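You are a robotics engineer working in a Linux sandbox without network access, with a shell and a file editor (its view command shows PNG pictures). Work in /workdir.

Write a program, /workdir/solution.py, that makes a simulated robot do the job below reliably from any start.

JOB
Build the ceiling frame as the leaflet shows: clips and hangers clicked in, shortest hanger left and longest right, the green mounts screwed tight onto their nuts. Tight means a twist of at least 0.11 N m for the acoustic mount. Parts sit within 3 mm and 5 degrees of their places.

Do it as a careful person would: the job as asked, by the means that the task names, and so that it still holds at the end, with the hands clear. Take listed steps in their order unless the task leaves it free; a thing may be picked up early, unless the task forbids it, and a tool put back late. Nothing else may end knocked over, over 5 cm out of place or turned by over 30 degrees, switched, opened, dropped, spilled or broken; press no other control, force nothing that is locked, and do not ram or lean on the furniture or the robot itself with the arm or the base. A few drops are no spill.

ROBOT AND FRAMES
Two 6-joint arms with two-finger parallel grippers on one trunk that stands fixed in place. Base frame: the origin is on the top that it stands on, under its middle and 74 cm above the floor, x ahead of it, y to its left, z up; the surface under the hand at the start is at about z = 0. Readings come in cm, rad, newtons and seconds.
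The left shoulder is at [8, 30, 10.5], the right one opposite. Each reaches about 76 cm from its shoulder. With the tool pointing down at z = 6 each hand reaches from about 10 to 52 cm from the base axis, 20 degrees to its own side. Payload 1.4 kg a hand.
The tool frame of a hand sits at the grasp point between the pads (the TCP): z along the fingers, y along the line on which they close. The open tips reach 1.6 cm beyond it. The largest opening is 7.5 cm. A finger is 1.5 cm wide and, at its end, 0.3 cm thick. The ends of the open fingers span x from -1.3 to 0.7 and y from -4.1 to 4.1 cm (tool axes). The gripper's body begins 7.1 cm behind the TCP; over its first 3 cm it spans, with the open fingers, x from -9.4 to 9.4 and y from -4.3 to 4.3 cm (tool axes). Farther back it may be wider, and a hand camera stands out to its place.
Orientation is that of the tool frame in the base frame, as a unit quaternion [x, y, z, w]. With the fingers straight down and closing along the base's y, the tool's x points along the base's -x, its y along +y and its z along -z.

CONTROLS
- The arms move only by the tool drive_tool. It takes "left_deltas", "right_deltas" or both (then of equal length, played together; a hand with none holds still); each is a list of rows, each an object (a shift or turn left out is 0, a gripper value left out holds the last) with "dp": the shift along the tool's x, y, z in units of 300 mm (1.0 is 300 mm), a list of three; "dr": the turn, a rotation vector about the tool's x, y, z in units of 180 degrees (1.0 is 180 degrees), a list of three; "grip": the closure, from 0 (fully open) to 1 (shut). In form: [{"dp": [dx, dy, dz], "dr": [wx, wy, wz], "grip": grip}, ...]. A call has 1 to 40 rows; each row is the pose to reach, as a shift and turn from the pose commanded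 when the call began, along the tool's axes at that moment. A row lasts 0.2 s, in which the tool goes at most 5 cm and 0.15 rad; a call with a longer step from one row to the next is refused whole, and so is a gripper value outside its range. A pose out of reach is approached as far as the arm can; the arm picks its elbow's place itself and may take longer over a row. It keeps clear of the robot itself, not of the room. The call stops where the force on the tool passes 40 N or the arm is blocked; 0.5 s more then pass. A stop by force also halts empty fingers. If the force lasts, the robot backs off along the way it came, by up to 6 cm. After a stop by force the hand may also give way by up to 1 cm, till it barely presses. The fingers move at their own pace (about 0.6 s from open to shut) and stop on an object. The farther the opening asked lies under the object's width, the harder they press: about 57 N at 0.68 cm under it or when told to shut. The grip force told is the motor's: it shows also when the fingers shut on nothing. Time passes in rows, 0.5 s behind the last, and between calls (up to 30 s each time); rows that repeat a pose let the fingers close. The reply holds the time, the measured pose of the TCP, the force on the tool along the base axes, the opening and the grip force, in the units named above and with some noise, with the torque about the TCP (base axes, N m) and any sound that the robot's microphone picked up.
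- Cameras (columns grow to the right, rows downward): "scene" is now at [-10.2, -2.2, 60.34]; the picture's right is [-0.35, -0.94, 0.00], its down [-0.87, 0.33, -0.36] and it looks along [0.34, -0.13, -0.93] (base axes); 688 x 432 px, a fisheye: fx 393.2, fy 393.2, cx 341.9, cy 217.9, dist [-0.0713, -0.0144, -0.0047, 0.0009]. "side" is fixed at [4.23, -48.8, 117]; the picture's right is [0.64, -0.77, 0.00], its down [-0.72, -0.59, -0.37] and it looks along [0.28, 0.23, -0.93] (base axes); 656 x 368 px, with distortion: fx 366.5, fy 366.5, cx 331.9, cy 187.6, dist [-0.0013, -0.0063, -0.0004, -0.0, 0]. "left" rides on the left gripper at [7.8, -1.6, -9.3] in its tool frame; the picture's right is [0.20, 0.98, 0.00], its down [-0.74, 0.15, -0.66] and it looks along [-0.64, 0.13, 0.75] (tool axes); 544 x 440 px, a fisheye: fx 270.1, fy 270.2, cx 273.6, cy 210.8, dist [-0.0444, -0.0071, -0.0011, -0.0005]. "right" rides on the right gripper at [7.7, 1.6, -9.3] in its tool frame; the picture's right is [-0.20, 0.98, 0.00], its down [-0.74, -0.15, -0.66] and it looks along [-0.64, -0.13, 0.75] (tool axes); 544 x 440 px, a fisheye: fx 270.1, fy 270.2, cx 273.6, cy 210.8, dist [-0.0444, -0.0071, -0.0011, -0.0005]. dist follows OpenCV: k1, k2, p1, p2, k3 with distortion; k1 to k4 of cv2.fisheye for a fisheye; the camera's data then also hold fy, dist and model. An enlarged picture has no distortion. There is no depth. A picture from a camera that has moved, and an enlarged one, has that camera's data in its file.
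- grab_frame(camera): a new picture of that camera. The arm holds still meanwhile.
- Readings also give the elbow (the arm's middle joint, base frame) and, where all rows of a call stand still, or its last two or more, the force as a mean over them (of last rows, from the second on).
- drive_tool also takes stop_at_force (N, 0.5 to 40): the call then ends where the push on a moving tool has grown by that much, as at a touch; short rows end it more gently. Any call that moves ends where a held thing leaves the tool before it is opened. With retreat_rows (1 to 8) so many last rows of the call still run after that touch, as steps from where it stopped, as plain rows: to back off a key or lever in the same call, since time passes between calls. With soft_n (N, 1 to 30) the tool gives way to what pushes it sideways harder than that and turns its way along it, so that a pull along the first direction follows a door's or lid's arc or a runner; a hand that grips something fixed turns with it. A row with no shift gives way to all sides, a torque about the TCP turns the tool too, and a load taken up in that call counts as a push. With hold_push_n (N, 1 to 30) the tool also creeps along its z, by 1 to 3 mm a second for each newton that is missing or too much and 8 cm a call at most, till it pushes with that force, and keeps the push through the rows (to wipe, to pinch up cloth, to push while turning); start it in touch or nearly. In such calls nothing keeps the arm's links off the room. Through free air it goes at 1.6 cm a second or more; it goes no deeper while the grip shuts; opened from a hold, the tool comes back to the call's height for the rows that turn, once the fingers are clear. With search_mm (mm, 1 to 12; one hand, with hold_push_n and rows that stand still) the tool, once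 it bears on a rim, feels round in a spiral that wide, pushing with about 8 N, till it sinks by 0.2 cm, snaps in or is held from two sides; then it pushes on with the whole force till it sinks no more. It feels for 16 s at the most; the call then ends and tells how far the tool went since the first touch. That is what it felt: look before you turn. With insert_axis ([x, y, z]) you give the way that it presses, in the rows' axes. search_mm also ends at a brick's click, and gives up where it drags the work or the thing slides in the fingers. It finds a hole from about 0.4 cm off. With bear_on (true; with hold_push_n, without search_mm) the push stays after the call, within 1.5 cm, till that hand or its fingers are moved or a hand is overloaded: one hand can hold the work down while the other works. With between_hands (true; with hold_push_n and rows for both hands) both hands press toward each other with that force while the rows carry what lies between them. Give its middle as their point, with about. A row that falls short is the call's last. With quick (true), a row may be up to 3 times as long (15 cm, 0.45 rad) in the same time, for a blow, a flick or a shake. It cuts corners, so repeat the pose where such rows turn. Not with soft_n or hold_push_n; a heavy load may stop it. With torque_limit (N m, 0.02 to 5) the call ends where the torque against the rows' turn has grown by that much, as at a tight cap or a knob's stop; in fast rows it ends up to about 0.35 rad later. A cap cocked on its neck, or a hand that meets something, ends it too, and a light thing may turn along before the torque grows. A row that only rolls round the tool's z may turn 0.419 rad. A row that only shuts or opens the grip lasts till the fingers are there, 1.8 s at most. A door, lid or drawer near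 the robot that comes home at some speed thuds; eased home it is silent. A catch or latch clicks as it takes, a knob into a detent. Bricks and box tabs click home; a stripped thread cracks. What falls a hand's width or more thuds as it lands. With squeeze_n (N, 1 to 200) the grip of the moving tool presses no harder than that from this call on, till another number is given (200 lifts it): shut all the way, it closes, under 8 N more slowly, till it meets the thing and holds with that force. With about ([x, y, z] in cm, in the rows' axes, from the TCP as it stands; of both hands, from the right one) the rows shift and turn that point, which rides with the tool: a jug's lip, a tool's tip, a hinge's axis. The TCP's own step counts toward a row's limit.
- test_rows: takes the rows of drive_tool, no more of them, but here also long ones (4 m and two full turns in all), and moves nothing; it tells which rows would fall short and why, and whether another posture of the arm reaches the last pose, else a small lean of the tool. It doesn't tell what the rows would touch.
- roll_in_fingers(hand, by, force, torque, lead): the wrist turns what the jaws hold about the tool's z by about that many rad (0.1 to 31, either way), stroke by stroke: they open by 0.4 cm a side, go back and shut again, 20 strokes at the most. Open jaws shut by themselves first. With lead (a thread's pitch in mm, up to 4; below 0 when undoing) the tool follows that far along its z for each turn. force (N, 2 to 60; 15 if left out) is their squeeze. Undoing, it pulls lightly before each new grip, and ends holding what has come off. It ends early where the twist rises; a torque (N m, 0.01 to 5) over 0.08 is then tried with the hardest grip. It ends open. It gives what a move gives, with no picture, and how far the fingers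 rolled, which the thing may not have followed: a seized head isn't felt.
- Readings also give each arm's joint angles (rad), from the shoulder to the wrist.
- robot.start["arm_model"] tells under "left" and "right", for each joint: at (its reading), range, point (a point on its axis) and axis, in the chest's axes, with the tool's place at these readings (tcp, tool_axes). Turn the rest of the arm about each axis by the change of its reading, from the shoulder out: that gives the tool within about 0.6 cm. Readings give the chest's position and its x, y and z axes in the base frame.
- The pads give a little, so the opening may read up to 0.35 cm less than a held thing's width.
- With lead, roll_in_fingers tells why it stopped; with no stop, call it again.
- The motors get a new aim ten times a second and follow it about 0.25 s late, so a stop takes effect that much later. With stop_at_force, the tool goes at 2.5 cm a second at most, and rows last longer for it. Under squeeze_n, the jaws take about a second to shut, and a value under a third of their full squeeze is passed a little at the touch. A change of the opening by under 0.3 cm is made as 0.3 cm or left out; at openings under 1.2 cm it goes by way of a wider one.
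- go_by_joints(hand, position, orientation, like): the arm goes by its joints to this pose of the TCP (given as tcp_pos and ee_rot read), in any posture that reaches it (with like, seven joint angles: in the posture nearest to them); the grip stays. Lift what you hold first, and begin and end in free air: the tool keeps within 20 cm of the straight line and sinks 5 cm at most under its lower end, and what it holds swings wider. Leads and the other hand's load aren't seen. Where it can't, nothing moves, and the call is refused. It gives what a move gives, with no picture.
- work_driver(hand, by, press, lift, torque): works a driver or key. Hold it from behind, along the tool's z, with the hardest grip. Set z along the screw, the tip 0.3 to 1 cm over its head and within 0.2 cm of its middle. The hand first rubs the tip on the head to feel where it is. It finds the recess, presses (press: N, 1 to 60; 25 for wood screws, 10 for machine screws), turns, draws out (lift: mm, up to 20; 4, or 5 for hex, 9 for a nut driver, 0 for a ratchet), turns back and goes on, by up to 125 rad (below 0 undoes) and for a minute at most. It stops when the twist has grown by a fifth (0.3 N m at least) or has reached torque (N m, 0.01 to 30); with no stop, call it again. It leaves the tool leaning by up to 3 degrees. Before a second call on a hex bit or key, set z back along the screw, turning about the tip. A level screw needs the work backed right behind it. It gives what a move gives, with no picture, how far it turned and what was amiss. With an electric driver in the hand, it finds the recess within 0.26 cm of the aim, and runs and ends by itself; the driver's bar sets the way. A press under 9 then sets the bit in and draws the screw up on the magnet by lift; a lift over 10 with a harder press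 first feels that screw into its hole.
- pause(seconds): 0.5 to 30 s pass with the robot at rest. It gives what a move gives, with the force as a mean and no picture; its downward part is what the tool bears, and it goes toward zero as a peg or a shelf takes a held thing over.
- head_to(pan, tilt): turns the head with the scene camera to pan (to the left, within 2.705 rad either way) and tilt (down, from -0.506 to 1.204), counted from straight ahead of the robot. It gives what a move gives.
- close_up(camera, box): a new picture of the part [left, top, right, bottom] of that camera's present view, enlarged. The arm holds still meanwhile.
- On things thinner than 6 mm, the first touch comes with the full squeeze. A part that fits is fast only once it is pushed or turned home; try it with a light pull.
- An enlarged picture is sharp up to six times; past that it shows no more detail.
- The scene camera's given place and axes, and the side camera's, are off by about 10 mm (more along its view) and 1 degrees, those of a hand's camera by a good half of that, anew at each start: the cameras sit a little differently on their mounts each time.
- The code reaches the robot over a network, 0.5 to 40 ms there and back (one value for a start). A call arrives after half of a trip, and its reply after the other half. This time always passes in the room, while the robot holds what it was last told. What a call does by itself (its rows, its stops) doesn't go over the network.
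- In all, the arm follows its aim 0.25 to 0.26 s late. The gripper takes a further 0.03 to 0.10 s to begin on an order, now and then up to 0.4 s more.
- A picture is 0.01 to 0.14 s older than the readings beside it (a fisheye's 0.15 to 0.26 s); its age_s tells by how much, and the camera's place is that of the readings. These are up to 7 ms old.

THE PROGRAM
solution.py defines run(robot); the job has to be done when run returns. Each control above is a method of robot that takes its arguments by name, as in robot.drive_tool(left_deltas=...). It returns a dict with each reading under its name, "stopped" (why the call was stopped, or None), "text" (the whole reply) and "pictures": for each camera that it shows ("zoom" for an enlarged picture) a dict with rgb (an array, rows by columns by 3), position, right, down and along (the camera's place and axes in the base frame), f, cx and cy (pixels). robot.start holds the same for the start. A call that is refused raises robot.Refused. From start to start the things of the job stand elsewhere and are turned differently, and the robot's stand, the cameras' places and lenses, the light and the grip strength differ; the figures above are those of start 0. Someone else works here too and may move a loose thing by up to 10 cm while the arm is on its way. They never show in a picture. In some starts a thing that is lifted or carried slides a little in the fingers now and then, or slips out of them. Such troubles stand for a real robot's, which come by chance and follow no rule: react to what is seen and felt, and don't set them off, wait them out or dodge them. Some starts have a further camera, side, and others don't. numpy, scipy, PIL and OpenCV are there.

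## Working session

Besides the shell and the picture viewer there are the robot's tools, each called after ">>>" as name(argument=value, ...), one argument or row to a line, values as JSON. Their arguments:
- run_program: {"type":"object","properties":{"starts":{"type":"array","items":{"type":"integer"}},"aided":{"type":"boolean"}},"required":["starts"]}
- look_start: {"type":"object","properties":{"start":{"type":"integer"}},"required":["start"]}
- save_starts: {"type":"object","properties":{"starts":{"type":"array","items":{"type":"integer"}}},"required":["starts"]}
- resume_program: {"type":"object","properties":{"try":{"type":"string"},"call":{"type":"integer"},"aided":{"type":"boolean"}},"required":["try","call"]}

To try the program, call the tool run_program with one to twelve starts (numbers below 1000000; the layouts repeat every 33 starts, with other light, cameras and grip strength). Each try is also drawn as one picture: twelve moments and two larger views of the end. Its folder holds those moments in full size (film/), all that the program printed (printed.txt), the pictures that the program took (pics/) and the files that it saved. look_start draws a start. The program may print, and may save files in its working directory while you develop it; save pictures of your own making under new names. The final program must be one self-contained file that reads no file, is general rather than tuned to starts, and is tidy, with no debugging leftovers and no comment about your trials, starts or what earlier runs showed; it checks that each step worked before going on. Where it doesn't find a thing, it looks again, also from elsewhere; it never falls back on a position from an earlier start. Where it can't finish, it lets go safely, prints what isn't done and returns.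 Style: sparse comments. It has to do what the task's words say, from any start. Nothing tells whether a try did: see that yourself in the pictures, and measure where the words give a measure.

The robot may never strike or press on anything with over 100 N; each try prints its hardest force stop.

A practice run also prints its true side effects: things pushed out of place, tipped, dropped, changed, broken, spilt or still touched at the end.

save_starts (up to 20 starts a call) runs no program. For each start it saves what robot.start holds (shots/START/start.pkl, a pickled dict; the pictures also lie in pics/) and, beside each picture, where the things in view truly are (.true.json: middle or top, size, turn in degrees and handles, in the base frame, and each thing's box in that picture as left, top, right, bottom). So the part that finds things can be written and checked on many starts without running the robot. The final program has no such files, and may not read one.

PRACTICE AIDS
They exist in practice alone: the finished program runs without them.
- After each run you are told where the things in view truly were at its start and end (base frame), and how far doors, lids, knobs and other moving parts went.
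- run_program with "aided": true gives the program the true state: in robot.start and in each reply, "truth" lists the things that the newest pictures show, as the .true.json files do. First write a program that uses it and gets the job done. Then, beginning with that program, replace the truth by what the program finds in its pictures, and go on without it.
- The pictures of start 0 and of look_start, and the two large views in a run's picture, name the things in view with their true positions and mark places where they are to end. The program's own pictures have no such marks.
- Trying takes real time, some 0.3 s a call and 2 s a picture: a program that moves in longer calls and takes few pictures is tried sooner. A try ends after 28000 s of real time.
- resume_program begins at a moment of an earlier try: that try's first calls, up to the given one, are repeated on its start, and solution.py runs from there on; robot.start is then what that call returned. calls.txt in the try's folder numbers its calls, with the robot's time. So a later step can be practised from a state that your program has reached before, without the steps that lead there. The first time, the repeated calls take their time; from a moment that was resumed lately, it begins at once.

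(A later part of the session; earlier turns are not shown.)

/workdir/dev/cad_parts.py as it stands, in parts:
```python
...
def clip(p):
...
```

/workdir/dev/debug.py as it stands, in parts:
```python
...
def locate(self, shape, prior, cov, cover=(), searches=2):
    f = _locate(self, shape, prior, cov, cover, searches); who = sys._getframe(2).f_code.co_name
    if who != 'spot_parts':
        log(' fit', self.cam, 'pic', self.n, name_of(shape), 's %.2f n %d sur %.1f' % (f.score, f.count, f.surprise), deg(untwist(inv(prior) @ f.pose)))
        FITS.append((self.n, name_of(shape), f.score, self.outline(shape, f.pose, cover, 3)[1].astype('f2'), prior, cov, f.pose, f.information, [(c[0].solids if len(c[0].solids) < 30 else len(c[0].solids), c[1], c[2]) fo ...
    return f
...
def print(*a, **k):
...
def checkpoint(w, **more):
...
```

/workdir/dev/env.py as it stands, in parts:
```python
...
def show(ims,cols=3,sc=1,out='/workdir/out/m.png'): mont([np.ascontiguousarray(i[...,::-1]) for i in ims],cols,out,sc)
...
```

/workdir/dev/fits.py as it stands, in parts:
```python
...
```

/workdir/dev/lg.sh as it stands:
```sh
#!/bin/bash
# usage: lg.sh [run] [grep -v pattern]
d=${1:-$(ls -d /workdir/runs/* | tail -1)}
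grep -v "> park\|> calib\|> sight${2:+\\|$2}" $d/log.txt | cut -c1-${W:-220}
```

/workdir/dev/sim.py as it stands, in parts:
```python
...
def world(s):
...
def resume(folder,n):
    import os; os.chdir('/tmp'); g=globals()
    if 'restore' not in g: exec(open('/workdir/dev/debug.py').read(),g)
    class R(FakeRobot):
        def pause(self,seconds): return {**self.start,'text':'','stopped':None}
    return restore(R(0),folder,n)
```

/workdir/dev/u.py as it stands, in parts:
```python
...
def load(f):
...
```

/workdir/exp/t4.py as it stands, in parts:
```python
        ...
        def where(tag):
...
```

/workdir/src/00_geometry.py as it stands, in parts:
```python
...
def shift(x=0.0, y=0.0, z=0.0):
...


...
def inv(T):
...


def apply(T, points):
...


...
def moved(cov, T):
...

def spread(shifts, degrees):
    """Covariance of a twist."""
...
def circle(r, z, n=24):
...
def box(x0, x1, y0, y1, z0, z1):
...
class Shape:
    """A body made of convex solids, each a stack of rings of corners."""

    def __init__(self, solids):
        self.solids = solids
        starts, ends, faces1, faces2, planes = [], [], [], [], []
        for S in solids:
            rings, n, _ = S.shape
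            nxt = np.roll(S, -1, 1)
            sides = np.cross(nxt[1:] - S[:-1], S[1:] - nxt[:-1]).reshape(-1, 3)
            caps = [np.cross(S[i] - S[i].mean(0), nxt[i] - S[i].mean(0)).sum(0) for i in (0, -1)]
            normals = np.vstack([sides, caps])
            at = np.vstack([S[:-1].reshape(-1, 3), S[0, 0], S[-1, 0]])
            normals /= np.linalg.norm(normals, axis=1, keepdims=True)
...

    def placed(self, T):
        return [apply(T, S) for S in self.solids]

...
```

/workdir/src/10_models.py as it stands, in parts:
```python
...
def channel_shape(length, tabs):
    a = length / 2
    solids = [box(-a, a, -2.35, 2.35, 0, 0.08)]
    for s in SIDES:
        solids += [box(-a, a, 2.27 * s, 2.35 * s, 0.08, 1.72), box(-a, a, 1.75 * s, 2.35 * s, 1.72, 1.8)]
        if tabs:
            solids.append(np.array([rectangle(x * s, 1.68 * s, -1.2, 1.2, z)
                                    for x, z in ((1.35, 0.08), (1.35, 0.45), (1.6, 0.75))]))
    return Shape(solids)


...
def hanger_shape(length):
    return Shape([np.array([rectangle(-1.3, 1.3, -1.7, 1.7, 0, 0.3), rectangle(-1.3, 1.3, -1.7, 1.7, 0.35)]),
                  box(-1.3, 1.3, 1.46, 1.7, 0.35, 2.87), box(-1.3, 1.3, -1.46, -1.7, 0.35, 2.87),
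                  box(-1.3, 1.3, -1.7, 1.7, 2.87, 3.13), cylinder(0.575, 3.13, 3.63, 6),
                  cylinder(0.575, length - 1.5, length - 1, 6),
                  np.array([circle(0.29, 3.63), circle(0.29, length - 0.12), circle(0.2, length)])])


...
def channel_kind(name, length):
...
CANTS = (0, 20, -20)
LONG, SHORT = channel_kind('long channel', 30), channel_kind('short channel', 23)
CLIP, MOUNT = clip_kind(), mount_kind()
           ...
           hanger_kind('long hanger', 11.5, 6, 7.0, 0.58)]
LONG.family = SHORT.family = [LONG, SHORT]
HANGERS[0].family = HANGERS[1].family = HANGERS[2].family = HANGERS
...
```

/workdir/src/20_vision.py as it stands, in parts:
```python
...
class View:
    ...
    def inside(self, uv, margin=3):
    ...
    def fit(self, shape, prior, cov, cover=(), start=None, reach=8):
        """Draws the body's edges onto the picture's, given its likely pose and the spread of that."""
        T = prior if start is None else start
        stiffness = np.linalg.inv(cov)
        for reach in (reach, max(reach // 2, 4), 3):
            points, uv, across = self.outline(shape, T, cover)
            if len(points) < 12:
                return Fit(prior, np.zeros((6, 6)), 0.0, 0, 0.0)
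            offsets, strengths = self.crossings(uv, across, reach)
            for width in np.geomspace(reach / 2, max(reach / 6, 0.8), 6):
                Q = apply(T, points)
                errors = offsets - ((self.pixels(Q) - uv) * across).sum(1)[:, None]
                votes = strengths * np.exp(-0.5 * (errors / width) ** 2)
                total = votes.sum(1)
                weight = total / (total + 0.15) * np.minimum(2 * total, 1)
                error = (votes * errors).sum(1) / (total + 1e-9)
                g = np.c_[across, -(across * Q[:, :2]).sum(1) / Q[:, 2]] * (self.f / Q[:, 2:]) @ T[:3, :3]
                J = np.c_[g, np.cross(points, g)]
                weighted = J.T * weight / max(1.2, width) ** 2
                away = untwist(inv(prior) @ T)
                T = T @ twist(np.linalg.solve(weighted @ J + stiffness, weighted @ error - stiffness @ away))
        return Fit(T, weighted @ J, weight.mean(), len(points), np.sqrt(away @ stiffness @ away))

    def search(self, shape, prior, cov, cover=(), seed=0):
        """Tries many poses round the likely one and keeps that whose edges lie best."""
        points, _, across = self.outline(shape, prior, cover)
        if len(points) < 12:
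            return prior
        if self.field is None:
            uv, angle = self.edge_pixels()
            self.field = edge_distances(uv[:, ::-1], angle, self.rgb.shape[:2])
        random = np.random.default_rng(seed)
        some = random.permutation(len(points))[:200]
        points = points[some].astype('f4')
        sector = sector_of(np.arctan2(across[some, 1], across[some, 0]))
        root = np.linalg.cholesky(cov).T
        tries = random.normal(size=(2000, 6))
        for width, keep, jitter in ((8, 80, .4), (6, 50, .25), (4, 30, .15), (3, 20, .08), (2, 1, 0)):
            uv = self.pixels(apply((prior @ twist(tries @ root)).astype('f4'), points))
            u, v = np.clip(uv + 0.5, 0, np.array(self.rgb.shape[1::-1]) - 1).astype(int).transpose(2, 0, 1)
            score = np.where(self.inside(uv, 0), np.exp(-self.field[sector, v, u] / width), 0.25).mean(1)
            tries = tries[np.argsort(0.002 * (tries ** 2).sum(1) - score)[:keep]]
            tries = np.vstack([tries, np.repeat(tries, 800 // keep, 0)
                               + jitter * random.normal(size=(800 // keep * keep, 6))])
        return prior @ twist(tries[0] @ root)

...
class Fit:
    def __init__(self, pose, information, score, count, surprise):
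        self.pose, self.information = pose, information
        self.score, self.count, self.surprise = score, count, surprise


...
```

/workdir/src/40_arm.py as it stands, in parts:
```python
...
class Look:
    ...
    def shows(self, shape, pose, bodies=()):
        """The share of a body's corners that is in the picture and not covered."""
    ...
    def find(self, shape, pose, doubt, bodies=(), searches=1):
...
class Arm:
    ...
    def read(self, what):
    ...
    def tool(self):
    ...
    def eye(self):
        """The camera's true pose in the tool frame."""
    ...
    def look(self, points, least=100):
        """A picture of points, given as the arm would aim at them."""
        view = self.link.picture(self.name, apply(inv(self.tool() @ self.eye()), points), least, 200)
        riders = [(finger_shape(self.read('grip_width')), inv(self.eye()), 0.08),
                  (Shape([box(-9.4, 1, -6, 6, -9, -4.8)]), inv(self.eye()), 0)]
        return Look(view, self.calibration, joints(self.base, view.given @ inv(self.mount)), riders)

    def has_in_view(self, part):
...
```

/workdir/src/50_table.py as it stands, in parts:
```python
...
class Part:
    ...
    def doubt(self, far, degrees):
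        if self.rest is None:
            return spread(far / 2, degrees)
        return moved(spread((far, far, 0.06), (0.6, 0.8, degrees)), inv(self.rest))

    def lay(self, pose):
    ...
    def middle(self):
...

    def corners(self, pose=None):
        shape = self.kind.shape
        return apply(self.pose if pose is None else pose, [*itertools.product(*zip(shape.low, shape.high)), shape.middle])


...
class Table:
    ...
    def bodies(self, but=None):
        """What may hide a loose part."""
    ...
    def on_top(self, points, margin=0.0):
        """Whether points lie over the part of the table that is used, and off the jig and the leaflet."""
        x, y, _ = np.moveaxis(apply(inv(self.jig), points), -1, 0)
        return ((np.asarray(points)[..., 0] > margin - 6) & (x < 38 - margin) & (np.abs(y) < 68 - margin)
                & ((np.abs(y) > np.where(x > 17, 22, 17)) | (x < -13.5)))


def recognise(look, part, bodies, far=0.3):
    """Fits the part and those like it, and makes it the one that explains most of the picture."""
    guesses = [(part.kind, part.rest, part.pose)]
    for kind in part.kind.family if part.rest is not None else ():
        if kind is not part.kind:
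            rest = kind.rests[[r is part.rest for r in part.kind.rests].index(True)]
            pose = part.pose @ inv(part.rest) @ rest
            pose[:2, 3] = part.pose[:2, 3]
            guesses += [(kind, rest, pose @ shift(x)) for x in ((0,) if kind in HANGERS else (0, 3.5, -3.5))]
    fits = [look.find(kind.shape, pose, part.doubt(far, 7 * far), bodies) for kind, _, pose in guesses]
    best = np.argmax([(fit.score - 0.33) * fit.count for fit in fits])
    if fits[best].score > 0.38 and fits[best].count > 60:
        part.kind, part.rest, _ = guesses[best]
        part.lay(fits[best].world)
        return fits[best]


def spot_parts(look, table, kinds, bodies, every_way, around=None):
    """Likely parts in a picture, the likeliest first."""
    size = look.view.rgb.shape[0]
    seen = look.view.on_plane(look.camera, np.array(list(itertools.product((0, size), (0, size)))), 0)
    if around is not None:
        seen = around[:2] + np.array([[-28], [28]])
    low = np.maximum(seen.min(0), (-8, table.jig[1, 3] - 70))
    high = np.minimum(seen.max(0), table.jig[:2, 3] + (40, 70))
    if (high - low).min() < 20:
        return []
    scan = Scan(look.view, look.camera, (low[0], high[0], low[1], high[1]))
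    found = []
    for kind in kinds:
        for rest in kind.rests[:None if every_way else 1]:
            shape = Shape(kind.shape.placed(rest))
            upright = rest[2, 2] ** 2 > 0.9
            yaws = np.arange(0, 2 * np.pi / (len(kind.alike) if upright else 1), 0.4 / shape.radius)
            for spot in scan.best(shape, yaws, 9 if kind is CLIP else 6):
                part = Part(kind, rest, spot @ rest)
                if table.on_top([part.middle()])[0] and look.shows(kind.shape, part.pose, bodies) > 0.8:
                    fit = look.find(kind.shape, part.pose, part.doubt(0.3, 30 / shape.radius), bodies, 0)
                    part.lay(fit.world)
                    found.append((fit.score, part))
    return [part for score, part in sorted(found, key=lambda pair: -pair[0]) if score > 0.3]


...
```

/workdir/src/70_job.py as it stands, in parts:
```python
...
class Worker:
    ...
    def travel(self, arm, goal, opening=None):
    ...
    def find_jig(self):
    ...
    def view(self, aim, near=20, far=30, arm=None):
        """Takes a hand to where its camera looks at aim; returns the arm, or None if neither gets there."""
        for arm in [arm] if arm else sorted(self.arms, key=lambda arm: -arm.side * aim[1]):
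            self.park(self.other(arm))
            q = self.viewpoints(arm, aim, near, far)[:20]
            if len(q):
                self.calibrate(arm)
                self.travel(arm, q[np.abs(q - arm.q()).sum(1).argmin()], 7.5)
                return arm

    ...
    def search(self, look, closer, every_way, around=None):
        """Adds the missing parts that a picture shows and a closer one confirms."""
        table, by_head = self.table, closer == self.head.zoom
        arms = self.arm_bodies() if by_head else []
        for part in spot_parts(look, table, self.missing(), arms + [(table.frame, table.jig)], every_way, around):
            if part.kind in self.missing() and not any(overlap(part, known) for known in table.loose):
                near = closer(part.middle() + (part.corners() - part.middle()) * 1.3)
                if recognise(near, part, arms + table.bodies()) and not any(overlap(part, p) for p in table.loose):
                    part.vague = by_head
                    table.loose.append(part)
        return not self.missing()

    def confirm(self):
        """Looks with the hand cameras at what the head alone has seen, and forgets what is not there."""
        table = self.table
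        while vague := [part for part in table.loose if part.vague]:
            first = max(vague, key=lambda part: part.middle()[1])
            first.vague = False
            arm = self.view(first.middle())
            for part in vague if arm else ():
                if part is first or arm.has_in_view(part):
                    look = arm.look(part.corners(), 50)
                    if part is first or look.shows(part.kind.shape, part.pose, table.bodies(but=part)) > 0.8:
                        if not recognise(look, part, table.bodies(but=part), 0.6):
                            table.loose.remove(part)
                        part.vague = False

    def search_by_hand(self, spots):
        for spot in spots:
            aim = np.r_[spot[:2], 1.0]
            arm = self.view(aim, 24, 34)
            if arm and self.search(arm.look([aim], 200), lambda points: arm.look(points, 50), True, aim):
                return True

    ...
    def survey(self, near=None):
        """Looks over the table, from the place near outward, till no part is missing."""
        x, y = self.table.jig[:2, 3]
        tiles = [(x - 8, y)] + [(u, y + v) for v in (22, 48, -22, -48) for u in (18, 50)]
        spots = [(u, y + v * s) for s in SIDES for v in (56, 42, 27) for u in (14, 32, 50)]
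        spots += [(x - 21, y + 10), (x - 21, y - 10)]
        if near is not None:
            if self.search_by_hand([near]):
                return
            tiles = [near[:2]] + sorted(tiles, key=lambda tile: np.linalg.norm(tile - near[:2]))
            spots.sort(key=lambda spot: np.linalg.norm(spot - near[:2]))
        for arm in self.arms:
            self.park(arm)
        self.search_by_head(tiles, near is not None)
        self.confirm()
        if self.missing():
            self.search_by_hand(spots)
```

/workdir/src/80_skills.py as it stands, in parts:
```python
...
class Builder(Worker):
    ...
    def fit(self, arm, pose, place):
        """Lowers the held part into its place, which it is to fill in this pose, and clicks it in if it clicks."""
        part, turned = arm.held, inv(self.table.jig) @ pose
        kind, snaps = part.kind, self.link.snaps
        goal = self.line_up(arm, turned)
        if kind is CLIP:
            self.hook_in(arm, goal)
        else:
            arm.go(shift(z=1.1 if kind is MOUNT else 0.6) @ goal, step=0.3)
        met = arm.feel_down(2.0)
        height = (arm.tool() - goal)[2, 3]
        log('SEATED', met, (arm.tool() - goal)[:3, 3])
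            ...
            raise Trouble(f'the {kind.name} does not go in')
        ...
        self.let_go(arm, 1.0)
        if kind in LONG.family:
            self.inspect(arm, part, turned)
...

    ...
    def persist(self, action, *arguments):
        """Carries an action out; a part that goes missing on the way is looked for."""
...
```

```bash
cd /workdir && python3 dev/fits.py runs/026_start0 0.4 65 67 87 101 130 136 145 147; grep " fit " runs/026_start0/log.txt | awk '$6==65||$6==67||$6==145||$6==136||$6==87' | cut -c13-120
```

```text
 fit left pic 65 short channel s 0.65 n 482 sur 3.0 [ 0.11  0.3   0.05 -2.06  0.44  0.22]
 fit left pic 65 long channel s 0.51 n 562 sur 3.6 [ 0.31  0.3   0.1  -2.51  1.14  0.08]
 fit left pic 65 long channel s 0.55 n 499 sur 3.4 [ 0.18  0.3   0.01 -2.35  1.27  0.07]
 fit left pic 65 long channel s 0.59 n 738 sur 4.6 [ 0.17  0.29  0.22 -3.42  1.35  0.04]
 fit left pic 67 short channel s 0.55 n 621 sur 1.4 [-0.1   0.47  0.14 -0.42  0.69 -0.33]
 fit left pic 67 long channel s 0.42 n 756 sur 1.3 [ 0.17  0.48  0.11 -0.26  0.79 -0.3 ]
 fit left pic 67 long channel s 0.42 n 730 sur 1.4 [-0.59  0.46  0.07 -0.3   0.79 -0.3 ]
 fit left pic 67 long channel s 0.46 n 678 sur 1.2 [-0.04  0.54  0.09  0.08  0.77 -0.31]
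 fit right pic 87 long channel s 0.76 n 212 sur 1.0 [-0.12  0.42 -0.08  0.07 -0.4  -0.27]
 fit right pic 87 short channel s 0.63 n 190 sur 0.7 [-0.06  0.41  0.01  0.02 -0.18 -0.28]
 fit right pic 87 short channel s 0.66 n 193 sur 0.7 [-0.15  0.4   0.02  0.02 -0.08 -0.25]
 fit right pic 87 short channel s 0.64 n 179 sur 0.7 [ 0.1   0.43 -0.02  0.01 -0.2  -0.26]
 fit left pic 136 long channel s 0.36 n 475 sur 1.2 [-0.25 -0.26  0.02 -0.46  0.52 -0.23]
 fit left pic 136 short channel s 0.37 n 618 sur 1.0 [-0.01 -0.25  0.03 -0.05  0.65 -0.26]
 fit left pic 136 short channel s 0.60 n 444 sur 1.0 [-0.23 -0.26 -0.   -0.23  0.5  -0.23]
 fit left pic 136 short channel s 0.27 n 586 sur 1.1 [-0.25 -0.24  0.05 -0.46  0.52 -0.23]
 fit left pic 145 short channel s 0.25 n 554 sur 2.2 [-0.63  0.    0.34  0.79  0.59  0.04]
 fit left pic 145 long channel s 0.22 n 691 sur 3.6 [-1.28 -0.1   0.59  0.99  1.19  0.29]
 fit left pic 145 long channel s 0.37 n 718 sur 2.2 [-0.2  -0.19  0.29 -0.16  1.15  2.57]
 fit left pic 145 long channel s 0.42 n 696 sur 2.5 [-0.76 -0.52  0.38 -0.08  0.62  2.5 ]
```

View /workdir/out/m.png

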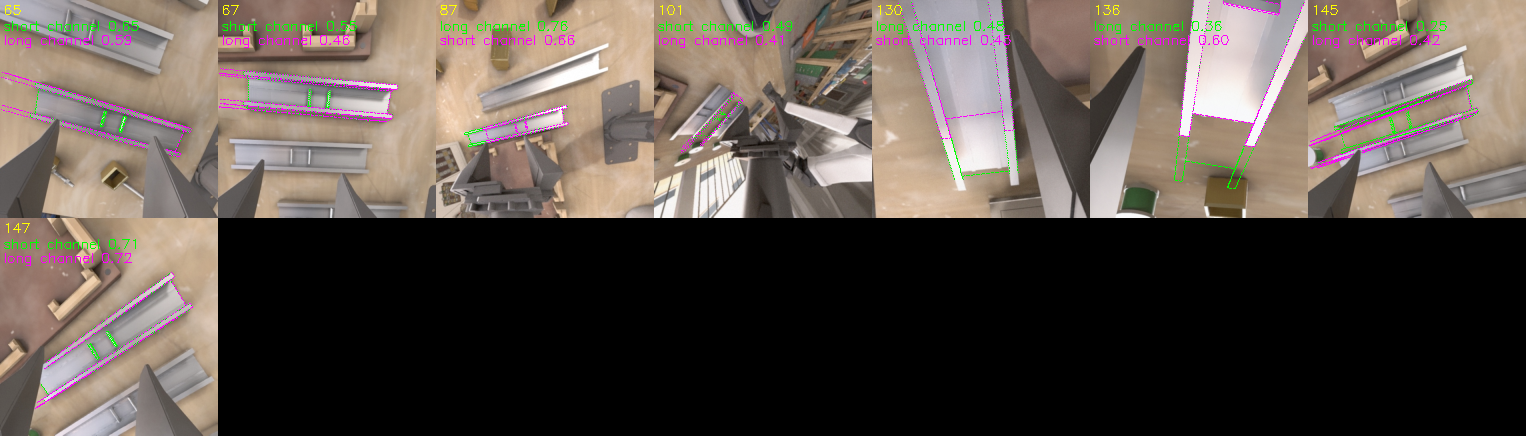

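```bash
cd /workdir && W=150 dev/lg.sh "" " \. " | awk '$1>=303 && $1<=310' | cut -c1-140; W=150 dev/lg.sh "" " \. \| fit \|search\|confirm\|survey" | awk '$1>=310' | cut -c1-100 | grep -v KNOWN | head; grep " fit right" runs/026_start0/log.txt | awk '$1>=249 && $1<=290 && $10>0.38' | cut -c13-110; python3 dev/fits.py runs/026_start0 0.4 289 305 307
```

```text
 303  389.0 HOP long channel right [ 26.3 -45.6   0.9] lean 0 to [ 44.5 -16.8   3.5] lean 0 w 4.7 PLACE cost 2.8
 303  389.0 > pick right long channel 
 305  393.1  fit right pic 305 long channel s 0.61 n 484 sur 1.2 [-0.04  0.1   0.07 -0.55  0.51  1.3 ]
 305  393.1  fit right pic 305 short channel s 0.51 n 692 sur 1.3 [ 0.08  0.11  0.07 -0.56  0.53  1.31]
 305  393.1  fit right pic 305 short channel s 0.60 n 466 sur 1.3 [-0.19  0.18  0.04 -0.58  0.57  1.3 ]
 305  393.1  fit right pic 305 short channel s 0.48 n 712 sur 1.3 [ 0.11  0.03  0.1  -0.55  0.5   1.3 ]
 307  394.9  fit right pic 307 long channel s 0.57 n 348 sur 1.8 [-0.04 -0.02  0.06 -1.13  0.5  -0.79]
 307  394.9  fit right pic 307 short channel s 0.46 n 561 sur 2.1 [ 0.22 -0.02  0.06 -1.25  0.5  -0.79]
 307  394.9  fit right pic 307 short channel s 0.55 n 409 sur 2.1 [-0.11 -0.07  0.03 -1.35  0.56 -0.8 ]
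 307  394.9  fit right pic 307 short channel s 0.42 n 528 sur 1.8 [ 0.07  0.03  0.08 -1.08  0.51 -0.79]
 308  396.3 > survey
 309  398.9 > search_by_head  
 320  412.3 HOP long channel right [ 26.1 -45.5   0.9] lean 0 to [ 44.5 -16.8   3.5] lean 0 w 4.7 PL
 320  412.3 > pick right long channel 
 338  437.2 HOP long channel right [ 26.1 -45.5   0.9] lean 0 to [ 44.5 -16.8   3.5] lean 0 w 4.7 PL
 338  437.2 > pick right long channel 
 356  460.9 HOP long channel right [ 26.2 -45.6   0.9] lean 0 to [ 44.5 -16.8   3.5] lean 0 w 4.7 PL
 356  460.9 > pick right long channel 
 371  482.8 HOP long channel right [ 22.7 -45.4   0.9] lean 0 to [ 44.5 -16.8   3.5] lean 0 w 4.7 PL
 371  482.8 > pick right long channel 
 389  507.5 HOP long channel right [ 22.6 -45.3   0.9] lean 0 to [ 44.5 -16.8   3.5] lean 0 w 4.7 PL
 389  507.5 > pick right long channel 
 fit right pic 286 short channel s 0.57 n 483 sur 1.9 [ 0.06 -0.34  0.01  1.03 -0.12 -0.17]
 fit right pic 286 long channel s 0.66 n 428 sur 1.9 [-0.03 -0.34 -0.01  1.   -0.06 -0.2 ]
 fit right pic 286 long channel s 0.66 n 393 sur 1.9 [-0.   -0.35 -0.    0.98 -0.14 -0.16]
 fit right pic 286 long channel s 0.66 n 460 sur 1.9 [-0.03 -0.33 -0.01  1.   -0.02 -0.21]
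 fit right pic 289 long channel s 0.53 n 441 sur 1.6 [-0.05 -0.19  0.05 -0.98  0.23 -0.94]
 fit right pic 289 short channel s 0.51 n 508 sur 1.9 [ 0.76 -0.18  0.01 -0.3   0.19 -0.95]
 fit right pic 289 short channel s 0.57 n 398 sur 1.8 [ 0.05 -0.25  0.   -1.06  0.57 -0.91]
 fit right pic 289 short channel s 0.41 n 643 sur 1.6 [ 0.11 -0.14  0.06 -0.96  0.23 -0.94]
```

View /workdir/out/m.png

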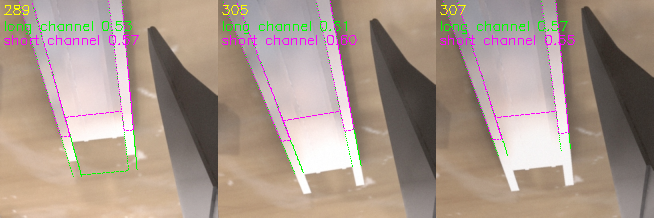

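```bash
cd /workdir && grep " fit right" runs/026_start0/log.txt | awk '$1>=150 && $1<=167' | cut -c13-110 | grep "long" | awk '!s[$4]++'; cat > /tmp/a.py <<'E'
exec(open('/workdir/dev/sim.py').read())
M=pickle.load(open('/workdir/runs/026_start0/meta.pkl','rb')); w,_=resume('026_start0',180); ims=[]
for n,name,op in ((87,'right',7.5),(147,'left',7.5),(162,'right',4.64),(167,'right',4.64)):
    arm=w.arms[name=='right']; im=cv2.imread('/workdir/runs/026_start0/p%d.jpg'%n)[...,::-1].copy(); f,c,g=M[n]
    G=arm.tool()
    im=np.clip((im/255.)**.6*255,0,255).astype('u1')
    for z,col in ((-4.8,(255,0,0)),(-6,(0,255,0)),(-7.1,(0,255,255))):
        P=np.array([(x,y,z) for x in (1,) for y in np.linspace(-6,6,60)]); 
        # camera of the zoom = given; mount is for the zoom frame as read
        Q=apply(inv(arm.eye()),P); uv=Q[:,:2]/Q[:,2:]*f+c
        for u in uv.astype(int): cv2.circle(im,tuple(map(int,u)),1,col,-1)
    ims.append(cv2.resize(im,(400,400)))
show(ims,4)
E
python3 /tmp/a.py
```

```text
 fit right pic 150 long channel s 0.67 n 506 sur 1.0 [-0.1  -0.19  0.12 -0.3   0.48 -0.27]
 fit right pic 153 long channel s 0.59 n 514 sur 0.9 [ 0.12  0.17  0.   -0.29  0.43  0.47]
 fit right pic 155 long channel s 0.56 n 345 sur 0.6 [-0.01  0.09 -0.03  0.04  0.44 -0.31]
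 fit right pic 159 long channel s 0.53 n 223 sur 0.5 [-0.   -0.03  0.05 -0.63  0.04  0.01]
 fit right pic 162 long channel s 0.55 n 289 sur 0.2 [ 0.01  0.    0.01  0.04 -0.37 -0.12]
 fit right pic 167 long channel s 0.51 n 255 sur 0.1 [-0.01 -0.   -0.    0.02  0.35  0.09]
```

View /workdir/out/m.png

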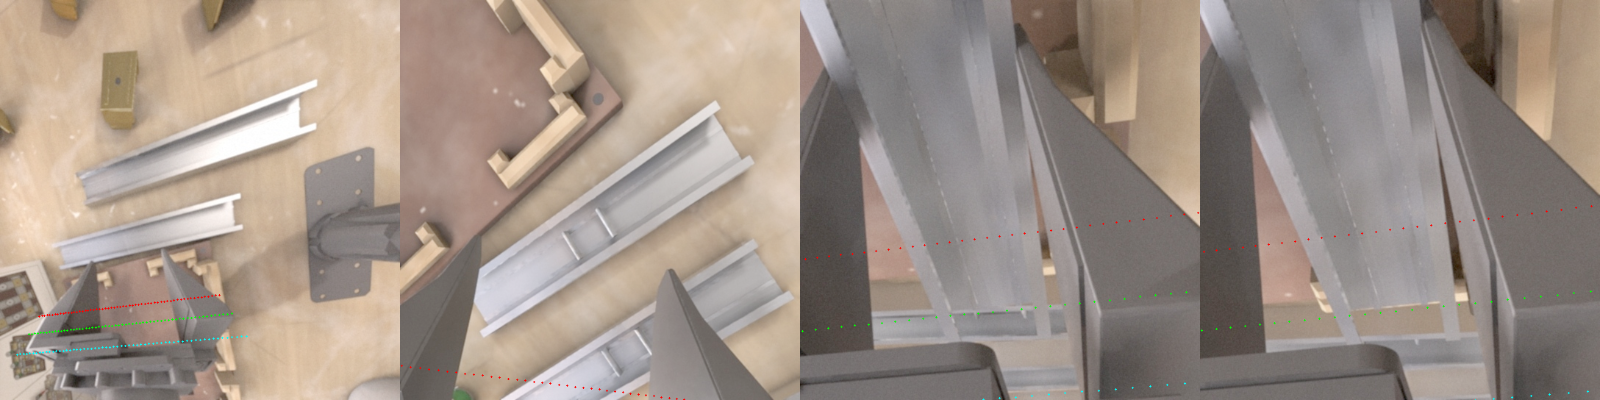

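```bash
cd /workdir && python3 - <<'E'
s=open('src/00_geometry.py').read()
s=s.replace('''    """A body made of convex solids, each a stack of rings of corners."""

    def __init__(self, solids):
        self.solids = solids
''','''    """A body made of convex solids, each a stack of rings of corners; telltale picks what sets it apart."""

    def __init__(self, solids, telltale=lambda x, y, z: np.isfinite(x)):
        self.solids, self.telltale = solids, telltale
''').replace('''    def placed(self, T):''','''    def emphasis(self, points):
        """Weights that give the telltale points up to half of the say."""
        marks = self.telltale(*points.T)
        return np.where(marks, np.clip((~marks).sum() / (marks.sum() + 1), 1, 10), 1)

    def placed(self, T):''')
open('src/00_geometry.py','w').write(s)

s=open('src/10_models.py').read()
s=s.replace('''                                    for x, z in ((1.35, 0.08), (1.35, 0.45), (1.6, 0.75))]))
    return Shape(solids)''','''                                    for x, z in ((1.35, 0.08), (1.35, 0.45), (1.6, 0.75))]))
    return Shape(solids, lambda x, y, z: (np.abs(x) > a - 0.01) | (np.abs(y) < 1.3))''')
s=s.replace('''circle(0.29, length - 0.12), circle(0.2, length)])])''','''circle(0.29, length - 0.12), circle(0.2, length)])],
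                 lambda x, y, z: (z > length - 0.13) | (np.hypot(x, y) > 0.4) & (z > 4))''')
open('src/10_models.py','w').write(s)

s=open('src/20_vision.py').read()
s=s.replace("return Fit(prior, np.zeros((6, 6)), 0.0, 0, 0.0)","return Fit(prior, np.zeros((6, 6)), 0.0, 0, np.zeros(0), 0.0)")
s=s.replace("""        return Fit(T, weighted @ J, weight.mean(), len(points), np.sqrt(away @ stiffness @ away))""","""        return Fit(T, weighted @ J, np.average(weight, weights=shape.emphasis(points)), len(points),
                   weight[shape.telltale(*points.T)], np.sqrt(away @ stiffness @ away))""")
s=s.replace("""        some = random.permutation(len(points))[:200]
        points = points[some].astype('f4')
""","""        some = np.argsort(random.random(len(points)) / shape.emphasis(points))[:200]
        points, emphasis = points[some].astype('f4'), shape.emphasis(points[some])
""").replace("""            score = np.where(self.inside(uv, 0), np.exp(-self.field[sector, v, u] / width), 0.25).mean(1)
""","""            score = np.where(self.inside(uv, 0), np.exp(-self.field[sector, v, u] / width), 0.25)
            score = score @ emphasis / emphasis.sum()
""").replace("""    def __init__(self, pose, information, score, count, surprise):
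        self.pose, self.information = pose, information
        self.score, self.count, self.surprise = score, count, surprise
""","""    def __init__(self, pose, information, score, count, marks, surprise):
        self.pose, self.information = pose, information
        self.score, self.count, self.surprise = score, count, surprise
        self.proof = (marks - 0.25).sum()
""")
open('src/20_vision.py','w').write(s)

s=open('src/40_arm.py').read()
s=s.replace("Shape([box(-9.4, 1, -6, 6, -9, -4.8)])","Shape([box(-9.4, 1, -6, 6, -9, -6.3)])")
open('src/40_arm.py','w').write(s)

s=open('src/50_table.py').read()
s=s.replace("""        return moved(spread((far, far, 0.06), (0.6, 0.8, degrees)), inv(self.rest))""","""        along = 2.5 if self.vague and self.kind in CHANNELS else far
        return moved(spread((along, far, 0.06), (0.6, 0.8, degrees)), inv(self.rest))""")
s=s.replace("""    def corners(self, pose=None):
        shape = self.kind.shape
        return apply(self.pose if pose is None else pose, [*itertools.product(*zip(shape.low, shape.high)), shape.middle])
""","""    def corners(self, pose=None):
        grid = np.linspace(self.kind.shape.low, self.kind.shape.high, 5)
        return apply(self.pose if pose is None else pose, list(itertools.product(*grid.T)))
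""")
a=s.index('def recognise'); b=s.index('def spot_parts')
s=s[:a]+'''def recognise(look, part, bodies, far=0.3):
    """Fits the part and those like it, and makes it the one whose telltale edges show best."""
    guesses = [(part.kind, part.rest, part.pose)]
    for kind in part.kind.family if part.rest is not None else ():
        if kind is not part.kind:
            rest = kind.rests[[r is part.rest for r in part.kind.rests].index(True)]
            pose = part.pose @ inv(part.rest) @ rest
            pose[:2, 3] = part.pose[:2, 3]
            guesses += [(kind, rest, pose @ shift(x)) for x in ((3.5, -3.5) if kind in CHANNELS else (0,))]
    fits = [look.find(kind.shape, pose, part.doubt(far, 7 * far), bodies, 1 + part.vague) for kind, _, pose in guesses]
    best = np.argmax([fit.proof + 4 * (fit is fits[0]) - 999 * (fit.score < 0.36) for fit in fits])
    fit = fits[best]
    if fit.score > 0.36 and fit.count > 60 and fit.proof > (4 if part.vague else -4):
        part.kind, part.rest, _ = guesses[best]
        part.lay(fit.world)
        return fit


'''+s[b:]
s=s.replace("""                if table.on_top([part.middle()])[0] and look.shows(kind.shape, part.pose, bodies) > 0.8:
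                    fit = look.find(kind.shape, part.pose, part.doubt(0.3, 30 / shape.radius), bodies, 0)
""","""                if table.on_top([part.middle()])[0] and look.shows(kind.shape, part.pose, bodies) > 0.7:
                    fit = look.find(kind.shape, part.pose, part.doubt(0.3, 30 / shape.radius), bodies, kind in CHANNELS)
""")
s=s.replace("(np.asarray(points)[..., 0] > margin - 6)","(np.asarray(points)[..., 0] > max(margin - 6, 3))")
open('src/50_table.py','w').write(s)
s=open('src/10_models.py').read()
s=s.replace("LONG, SHORT = channel_kind('long channel', 30), channel_kind('short channel', 23)","CHANNELS = LONG, SHORT = channel_kind('long channel', 30), channel_kind('short channel', 23)").replace("LONG.family = SHORT.family = [LONG, SHORT]","LONG.family = SHORT.family = CHANNELS")
open('src/10_models.py','w').write(s)
s=open('src/80_skills.py').read()
s=s.replace("kind in LONG.family","kind in CHANNELS")
open('src/80_skills.py','w').write(s)

s=open('src/70_job.py').read()
a=s.index('    def confirm'); b=s.index('    def search_by_hand')
s=s[:a]+'''    def confirm(self):
        """Looks with the hand cameras at the parts that are vaguely known, and forgets what is not there."""
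        table = self.table
        while vague := [part for part in table.loose if part.vague]:
            first = max(vague, key=lambda part: part.middle()[1])
            far = 24 if first.kind in CHANNELS else 18
            for _ in range(2):
                arm = self.view(first.middle(), far, far + 10)
                for part in vague if arm else ():
                    if part.vague and (part is first or arm.has_in_view(part)):
                        part.vague = not recognise(arm.look(part.corners(), 50), part, table.bodies(but=part), 0.6)
                if not first.vague:
                    break
            else:
                table.loose.remove(first)

'''+s[b:]
s=s.replace("""                    part.vague = by_head
""","""                    part.vague = by_head or part.kind in CHANNELS
""")
s=s.replace("""            if self.search_by_hand([near]):
                return
""","""            if self.search_by_hand([near]):
                return self.confirm()
""").replace("""            self.search_by_hand(spots)
""","""            self.search_by_hand(spots)
            self.confirm()
""")
s=s.replace("self.travel(arm, q[np.abs(q - arm.q()).sum(1).argmin()], 7.5)","way = np.abs(q - arm.q()).sum(1)\n                self.travel(arm, q[(way + 9 * (way < 0.7)).argmin()], 7.5)")
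open('src/70_job.py','w').write(s)
s=open('dev/debug.py').read()
s=s.replace("'s %.2f n %d sur %.1f' % (f.score, f.count, f.surprise)","'s %.2f n %d p %.0f sur %.1f' % (f.score, f.count, f.proof, f.surprise)")
open('dev/debug.py','w').write(s)
E
cat > exp/t6.py <<'E'
def _run(robot):
    w=Builder(robot); w.find_jig(); w.persist(w.survey); w.link('pause',seconds=0.5); checkpoint(w)
E
cat > dev/cmp.py <<'E'
exec(open('/workdir/dev/sim.py').read())
for d in sys.argv[1:]:
    d=d.rstrip('/').split('/')[-1]; s=int(d.split('start')[1])%33; n=min(int(f.split('_')[-1][:-4]) for f in glob.glob(f'/workdir/runs/{d}/cp_*.pkl'))
    w,_=resume(d,n); T=world(s).table; back=T.jig@inv(w.table.jig); left=list(w.table.loose); out=[]
    for p in T.loose:
        dist=[np.linalg.norm((apply(back,[q.middle()])[0]-p.middle())[:2]) for q in left]; i=int(np.argmin(dist)) if dist else None
        if i is None or dist[i]>4: out.append('MISSED %s%s'%(p.kind.name,p.middle()[:2].round())); continue
        q=left.pop(i)
        if q.kind is not p.kind: out.append('WRONG %s as %s'%(p.kind.name,q.kind.name))
        elif dist[i]>0.8: out.append('%s off %.1f'%(p.kind.name,dist[i]))
    print(d,'calls',n,out,'extra',[(q.kind.name,q.middle()[:2].round()) for q in left],open(f'/workdir/runs/{d}/printed.txt').read().strip().split('\n')[-1])
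E
python3 dev/build.py dev/debug.py exp/t6.py
```

```text
1801 lines
```

>>> run_program(
  starts=[0,5,21],
)

```text
start 0: the program ran to its end; ended at 258 s after 202 calls; force stops 0; side effects: none; picture: runs/027_start0/film.png
truly, at the start (base frame, cm): long channel middle [33.3, -37.6, 0.9], turned 177.0 degrees; long channel middle [24.8, -46.5, 0.9], turned -3.0 degrees; short channel middle [30.0, 5.6, 0.9], turned -5.0 degrees; short channel middle [33.1, 14.6, 0.9], turned -3.0 degrees; short channel middle [25.9, 25.4, 0.9], turned -2.0 degrees; saddle clip middle [15.7, -60.3, 1.6], turned -174.0 degrees; saddle clip middle [24.7, -71.5, 1.6], turned -103.0 degrees; saddle clip middle [30.1, -55.8, 1.6], turned -113.0 degrees; saddle clip middle [32.9, -70.3, 1.6], turned 54.0 degrees; saddle clip middle [51.2, -61.1, 1.6], turned 5.0 degrees; saddle clip middle [55.6, -70.0, 1.6], turned -142.0 degrees; short hanger middle [33.0, 35.4, 1.3], turned 150.0 degrees; medium hanger middle [51.3, 27.1, 1.3], turned 9.0 degrees; long hanger middle [20.1, 35.8, 1.0], turned 151.0 degrees; acoustic mount middle [55.7, 8.6, 1.5], turned -62.0 degrees; acoustic mount middle [48.6, 10.0, 1.5], turned -17.0 degrees
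truly, at the end (base frame, cm): long channel middle [33.3, -37.6, 0.9], turned 177.0 degrees; long channel middle [24.8, -46.5, 0.9], turned -3.0 degrees; short channel middle [30.0, 5.6, 0.9], turned -5.0 degrees; short channel middle [33.1, 14.6, 0.9], turned -3.0 degrees; short channel middle [25.9, 25.4, 0.9], turned -2.0 degrees; saddle clip middle [15.7, -60.3, 1.6], turned -174.0 degrees; saddle clip middle [24.7, -71.5, 1.6], turned -103.0 degrees; saddle clip middle [30.1, -55.8, 1.6], turned -113.0 degrees; saddle clip middle [32.9, -70.3, 1.6], turned 54.0 degrees; saddle clip middle [51.2, -61.1, 1.6], turned 5.0 degrees; saddle clip middle [55.6, -70.0, 1.6], turned -142.0 degrees; short hanger middle [33.0, 35.4, 1.3], turned 150.0 degrees; medium hanger middle [51.3, 27.1, 1.3], turned 9.0 degrees; long hanger middle [20.1, 35.8, 1.0], turned 151.0 degrees; acoustic mount middle [55.7, 8.6, 1.5], turned -62.0 degrees; acoustic mount middle [48.6, 10.0, 1.5], turned -17.0 degrees
real 382 s, cpu 98 s

start 5: the program ran to its end; ended at 176 s after 121 calls; force stops 0; side effects: none; picture: runs/027_start5/film.png
truly, at the start (base frame, cm): long channel middle [33.5, 0.8, 0.9], turned -176.0 degrees; long channel middle [36.5, -8.5, 0.9], turned 1.0 degrees; short channel middle [23.3, 44.8, 0.9], turned 6.0 degrees; short channel middle [20.1, 54.9, 0.9], turned -3.0 degrees; short channel middle [33.0, 62.5, 0.9], turned -1.0 degrees; saddle clip middle [13.4, -4.8, 1.6], turned -55.0 degrees; saddle clip middle [28.4, -32.3, 1.6], turned -46.0 degrees; saddle clip middle [31.4, -20.9, 1.6], turned -72.0 degrees; saddle clip middle [37.3, -33.9, 1.6], turned 174.0 degrees; saddle clip middle [49.5, -19.2, 1.6], turned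 165.0 degrees; saddle clip middle [51.9, -28.7, 1.6], turned 179.0 degrees; short hanger middle [41.1, 75.4, 1.3], turned 67.0 degrees; medium hanger middle [52.0, 72.7, 1.3], turned 24.0 degrees; long hanger middle [23.0, 74.5, 1.0], turned 82.0 degrees; acoustic mount middle [41.3, 48.1, 1.5], turned 75.0 degrees; acoustic mount middle [61.7, 49.4, 1.5], turned 104.0 degrees
truly, at the end (base frame, cm): long channel middle [33.5, 0.8, 0.9], turned -176.0 degrees; long channel middle [36.5, -8.5, 0.9], turned 1.0 degrees; short channel middle [23.3, 44.8, 0.9], turned 6.0 degrees; short channel middle [20.1, 54.9, 0.9], turned -3.0 degrees; short channel middle [33.0, 62.5, 0.9], turned -1.0 degrees; saddle clip middle [13.4, -4.8, 1.6], turned -55.0 degrees; saddle clip middle [28.4, -32.3, 1.6], turned -46.0 degrees; saddle clip middle [31.4, -20.9, 1.6], turned -72.0 degrees; saddle clip middle [37.3, -33.9, 1.6], turned 174.0 degrees; saddle clip middle [49.5, -19.2, 1.6], turned 165.0 degrees; saddle clip middle [51.9, -28.7, 1.6], turned 179.0 degrees; short hanger middle [41.1, 75.4, 1.3], turned 67.0 degrees; medium hanger middle [52.0, 72.7, 1.3], turned 24.0 degrees; long hanger middle [23.0, 74.5, 1.0], turned 82.0 degrees; acoustic mount middle [41.3, 48.1, 1.5], turned 75.0 degrees; acoustic mount middle [61.7, 49.4, 1.5], turned 104.0 degrees
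real 250 s, cpu 59 s

start 21: the program ran to its end; ended at 311 s after 224 calls; force stops 0; side effects: none; picture: runs/027_start21/film.png
truly, at the start (base frame, cm): long channel middle [34.9, -51.0, 0.9], turned 1.0 degrees; long channel middle [41.0, -58.3, 0.9], turned 0.0 degrees; short channel middle [34.2, 1.7, 0.9], turned -178.0 degrees; short channel middle [10.4, 6.7, 0.9], turned 99.0 degrees; short channel middle [28.1, 9.1, 0.9], turned -4.0 degrees; saddle clip middle [23.9, -69.5, 1.6], turned -92.0 degrees; saddle clip middle [11.0, -80.3, 1.6], turned 46.0 degrees; saddle clip middle [20.6, -61.0, 1.6], turned -123.0 degrees; saddle clip middle [30.0, -83.3, 1.6], turned 63.0 degrees; saddle clip middle [53.8, -73.2, 1.6], turned -82.0 degrees; saddle clip middle [45.6, -72.8, 1.6], turned 174.0 degrees; short hanger middle [37.1, 26.6, 1.3], turned 129.0 degrees; medium hanger middle [49.7, 20.9, 1.3], turned 31.0 degrees; long hanger middle [17.7, 29.0, 1.0], turned 115.0 degrees; acoustic mount middle [53.1, -1.1, 1.5], turned -29.0 degrees; acoustic mount middle [52.0, 10.0, 1.5], turned -176.0 degrees
truly, at the end (base frame, cm): long channel middle [34.9, -51.0, 0.9], turned 1.0 degrees; long channel middle [41.0, -58.3, 0.9], turned 0.0 degrees; short channel middle [34.2, 1.7, 0.9], turned -178.0 degrees; short channel middle [10.4, 6.7, 0.9], turned 99.0 degrees; short channel middle [28.1, 9.1, 0.9], turned -4.0 degrees; saddle clip middle [23.9, -69.5, 1.6], turned -92.0 degrees; saddle clip middle [11.0, -80.3, 1.6], turned 46.0 degrees; saddle clip middle [20.6, -61.0, 1.6], turned -123.0 degrees; saddle clip middle [30.0, -83.3, 1.6], turned 63.0 degrees; saddle clip middle [53.8, -73.2, 1.6], turned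 -82.0 degrees; saddle clip middle [45.6, -72.8, 1.6], turned 174.0 degrees; short hanger middle [37.1, 26.6, 1.3], turned 129.0 degrees; medium hanger middle [49.7, 20.9, 1.3], turned 31.0 degrees; long hanger middle [17.7, 29.0, 1.0], turned 115.0 degrees; acoustic mount middle [53.1, -1.1, 1.5], turned -29.0 degrees; acoustic mount middle [52.0, 10.0, 1.5], turned -176.0 degrees
real 468 s, cpu 118 s
```

```bash
cd /workdir; python3 dev/cmp.py $(ls -d runs/* | tail -3)
```

```text
202: 027_start0 calls 202 ['short channel off 0.8', 'medium hanger off 0.9', 'MISSED long hanger[20. 36.]', 'mount off 0.8'] extra [('mount', array([53., 20.]))] real 382 s, cpu 98 s
224: 027_start21 calls 224 ['long channel off 1.6', 'long channel off 1.5', 'short channel off 1.3', 'short channel off 1.3', 'short channel off 1.3', 'MISSED clip[ 24. -70.]', 'clip off 1.0', 'clip off 1.3', 'clip off 1.1', 'clip off 0.9', 'clip off 0.9', 'short hanger off 1.3', 'medium hanger off 1.3', 'MISSED long hanger[18. 29.]', 'mount off 1.6', 'mount off 1.6'] extra [('mount', array([61., 10.])), ('clip', array([46., 37.]))] real 468 s, cpu 118 s
121: 027_start5 calls 121 ['long channel off 1.1', 'long channel off 1.1', 'short channel off 1.1', 'short channel off 1.1', 'short channel off 1.3', 'clip off 0.8', 'clip off 1.1', 'clip off 1.0', 'clip off 1.1', 'clip off 1.3', 'clip off 1.3', 'short hanger off 1.4', 'medium hanger off 1.9', 'long hanger off 1.6', 'mount off 1.5', 'mount off 1.2'] extra [('mount', array([59., 65.]))] real 250 s, cpu 59 s
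```

```bash
cd /workdir; ls; wc -l src/*.py dev/*.py; ls runs | tail -8
```

```text
dev
exp
out
pics
runs
shots
solution.py
src
start0
   185 src/00_geometry.py
   171 src/10_models.py
   192 src/20_vision.py
    91 src/30_kinematics.py
   268 src/40_arm.py
   149 src/50_table.py
   156 src/60_planning.py
   184 src/70_job.py
   289 src/80_skills.py
     6 dev/build.py
    34 dev/cad.py
    28 dev/cad_board.py
    18 dev/cad_board2.py
    30 dev/cad_f.py
    21 dev/cad_f2.py
    25 dev/cad_f3.py
    49 dev/cad_parts.py
    17 dev/cal1.py
    33 dev/cal2.py
    23 dev/cal3.py
    11 dev/cmp.py
    94 dev/debug.py
    12 dev/env.py
    17 dev/fits.py
   218 dev/geo0.py
    17 dev/leaf.py
    17 dev/mont.py
    15 dev/rect_f.py
    21 dev/sim.py
    24 dev/t_plan.py
    47 dev/t_survey.py
    22 dev/t_why.py
    26 dev/u.py
  2510 total
022_start2
023_start2
024_start2
025_start0
026_start0
027_start0
027_start21
027_start5
```

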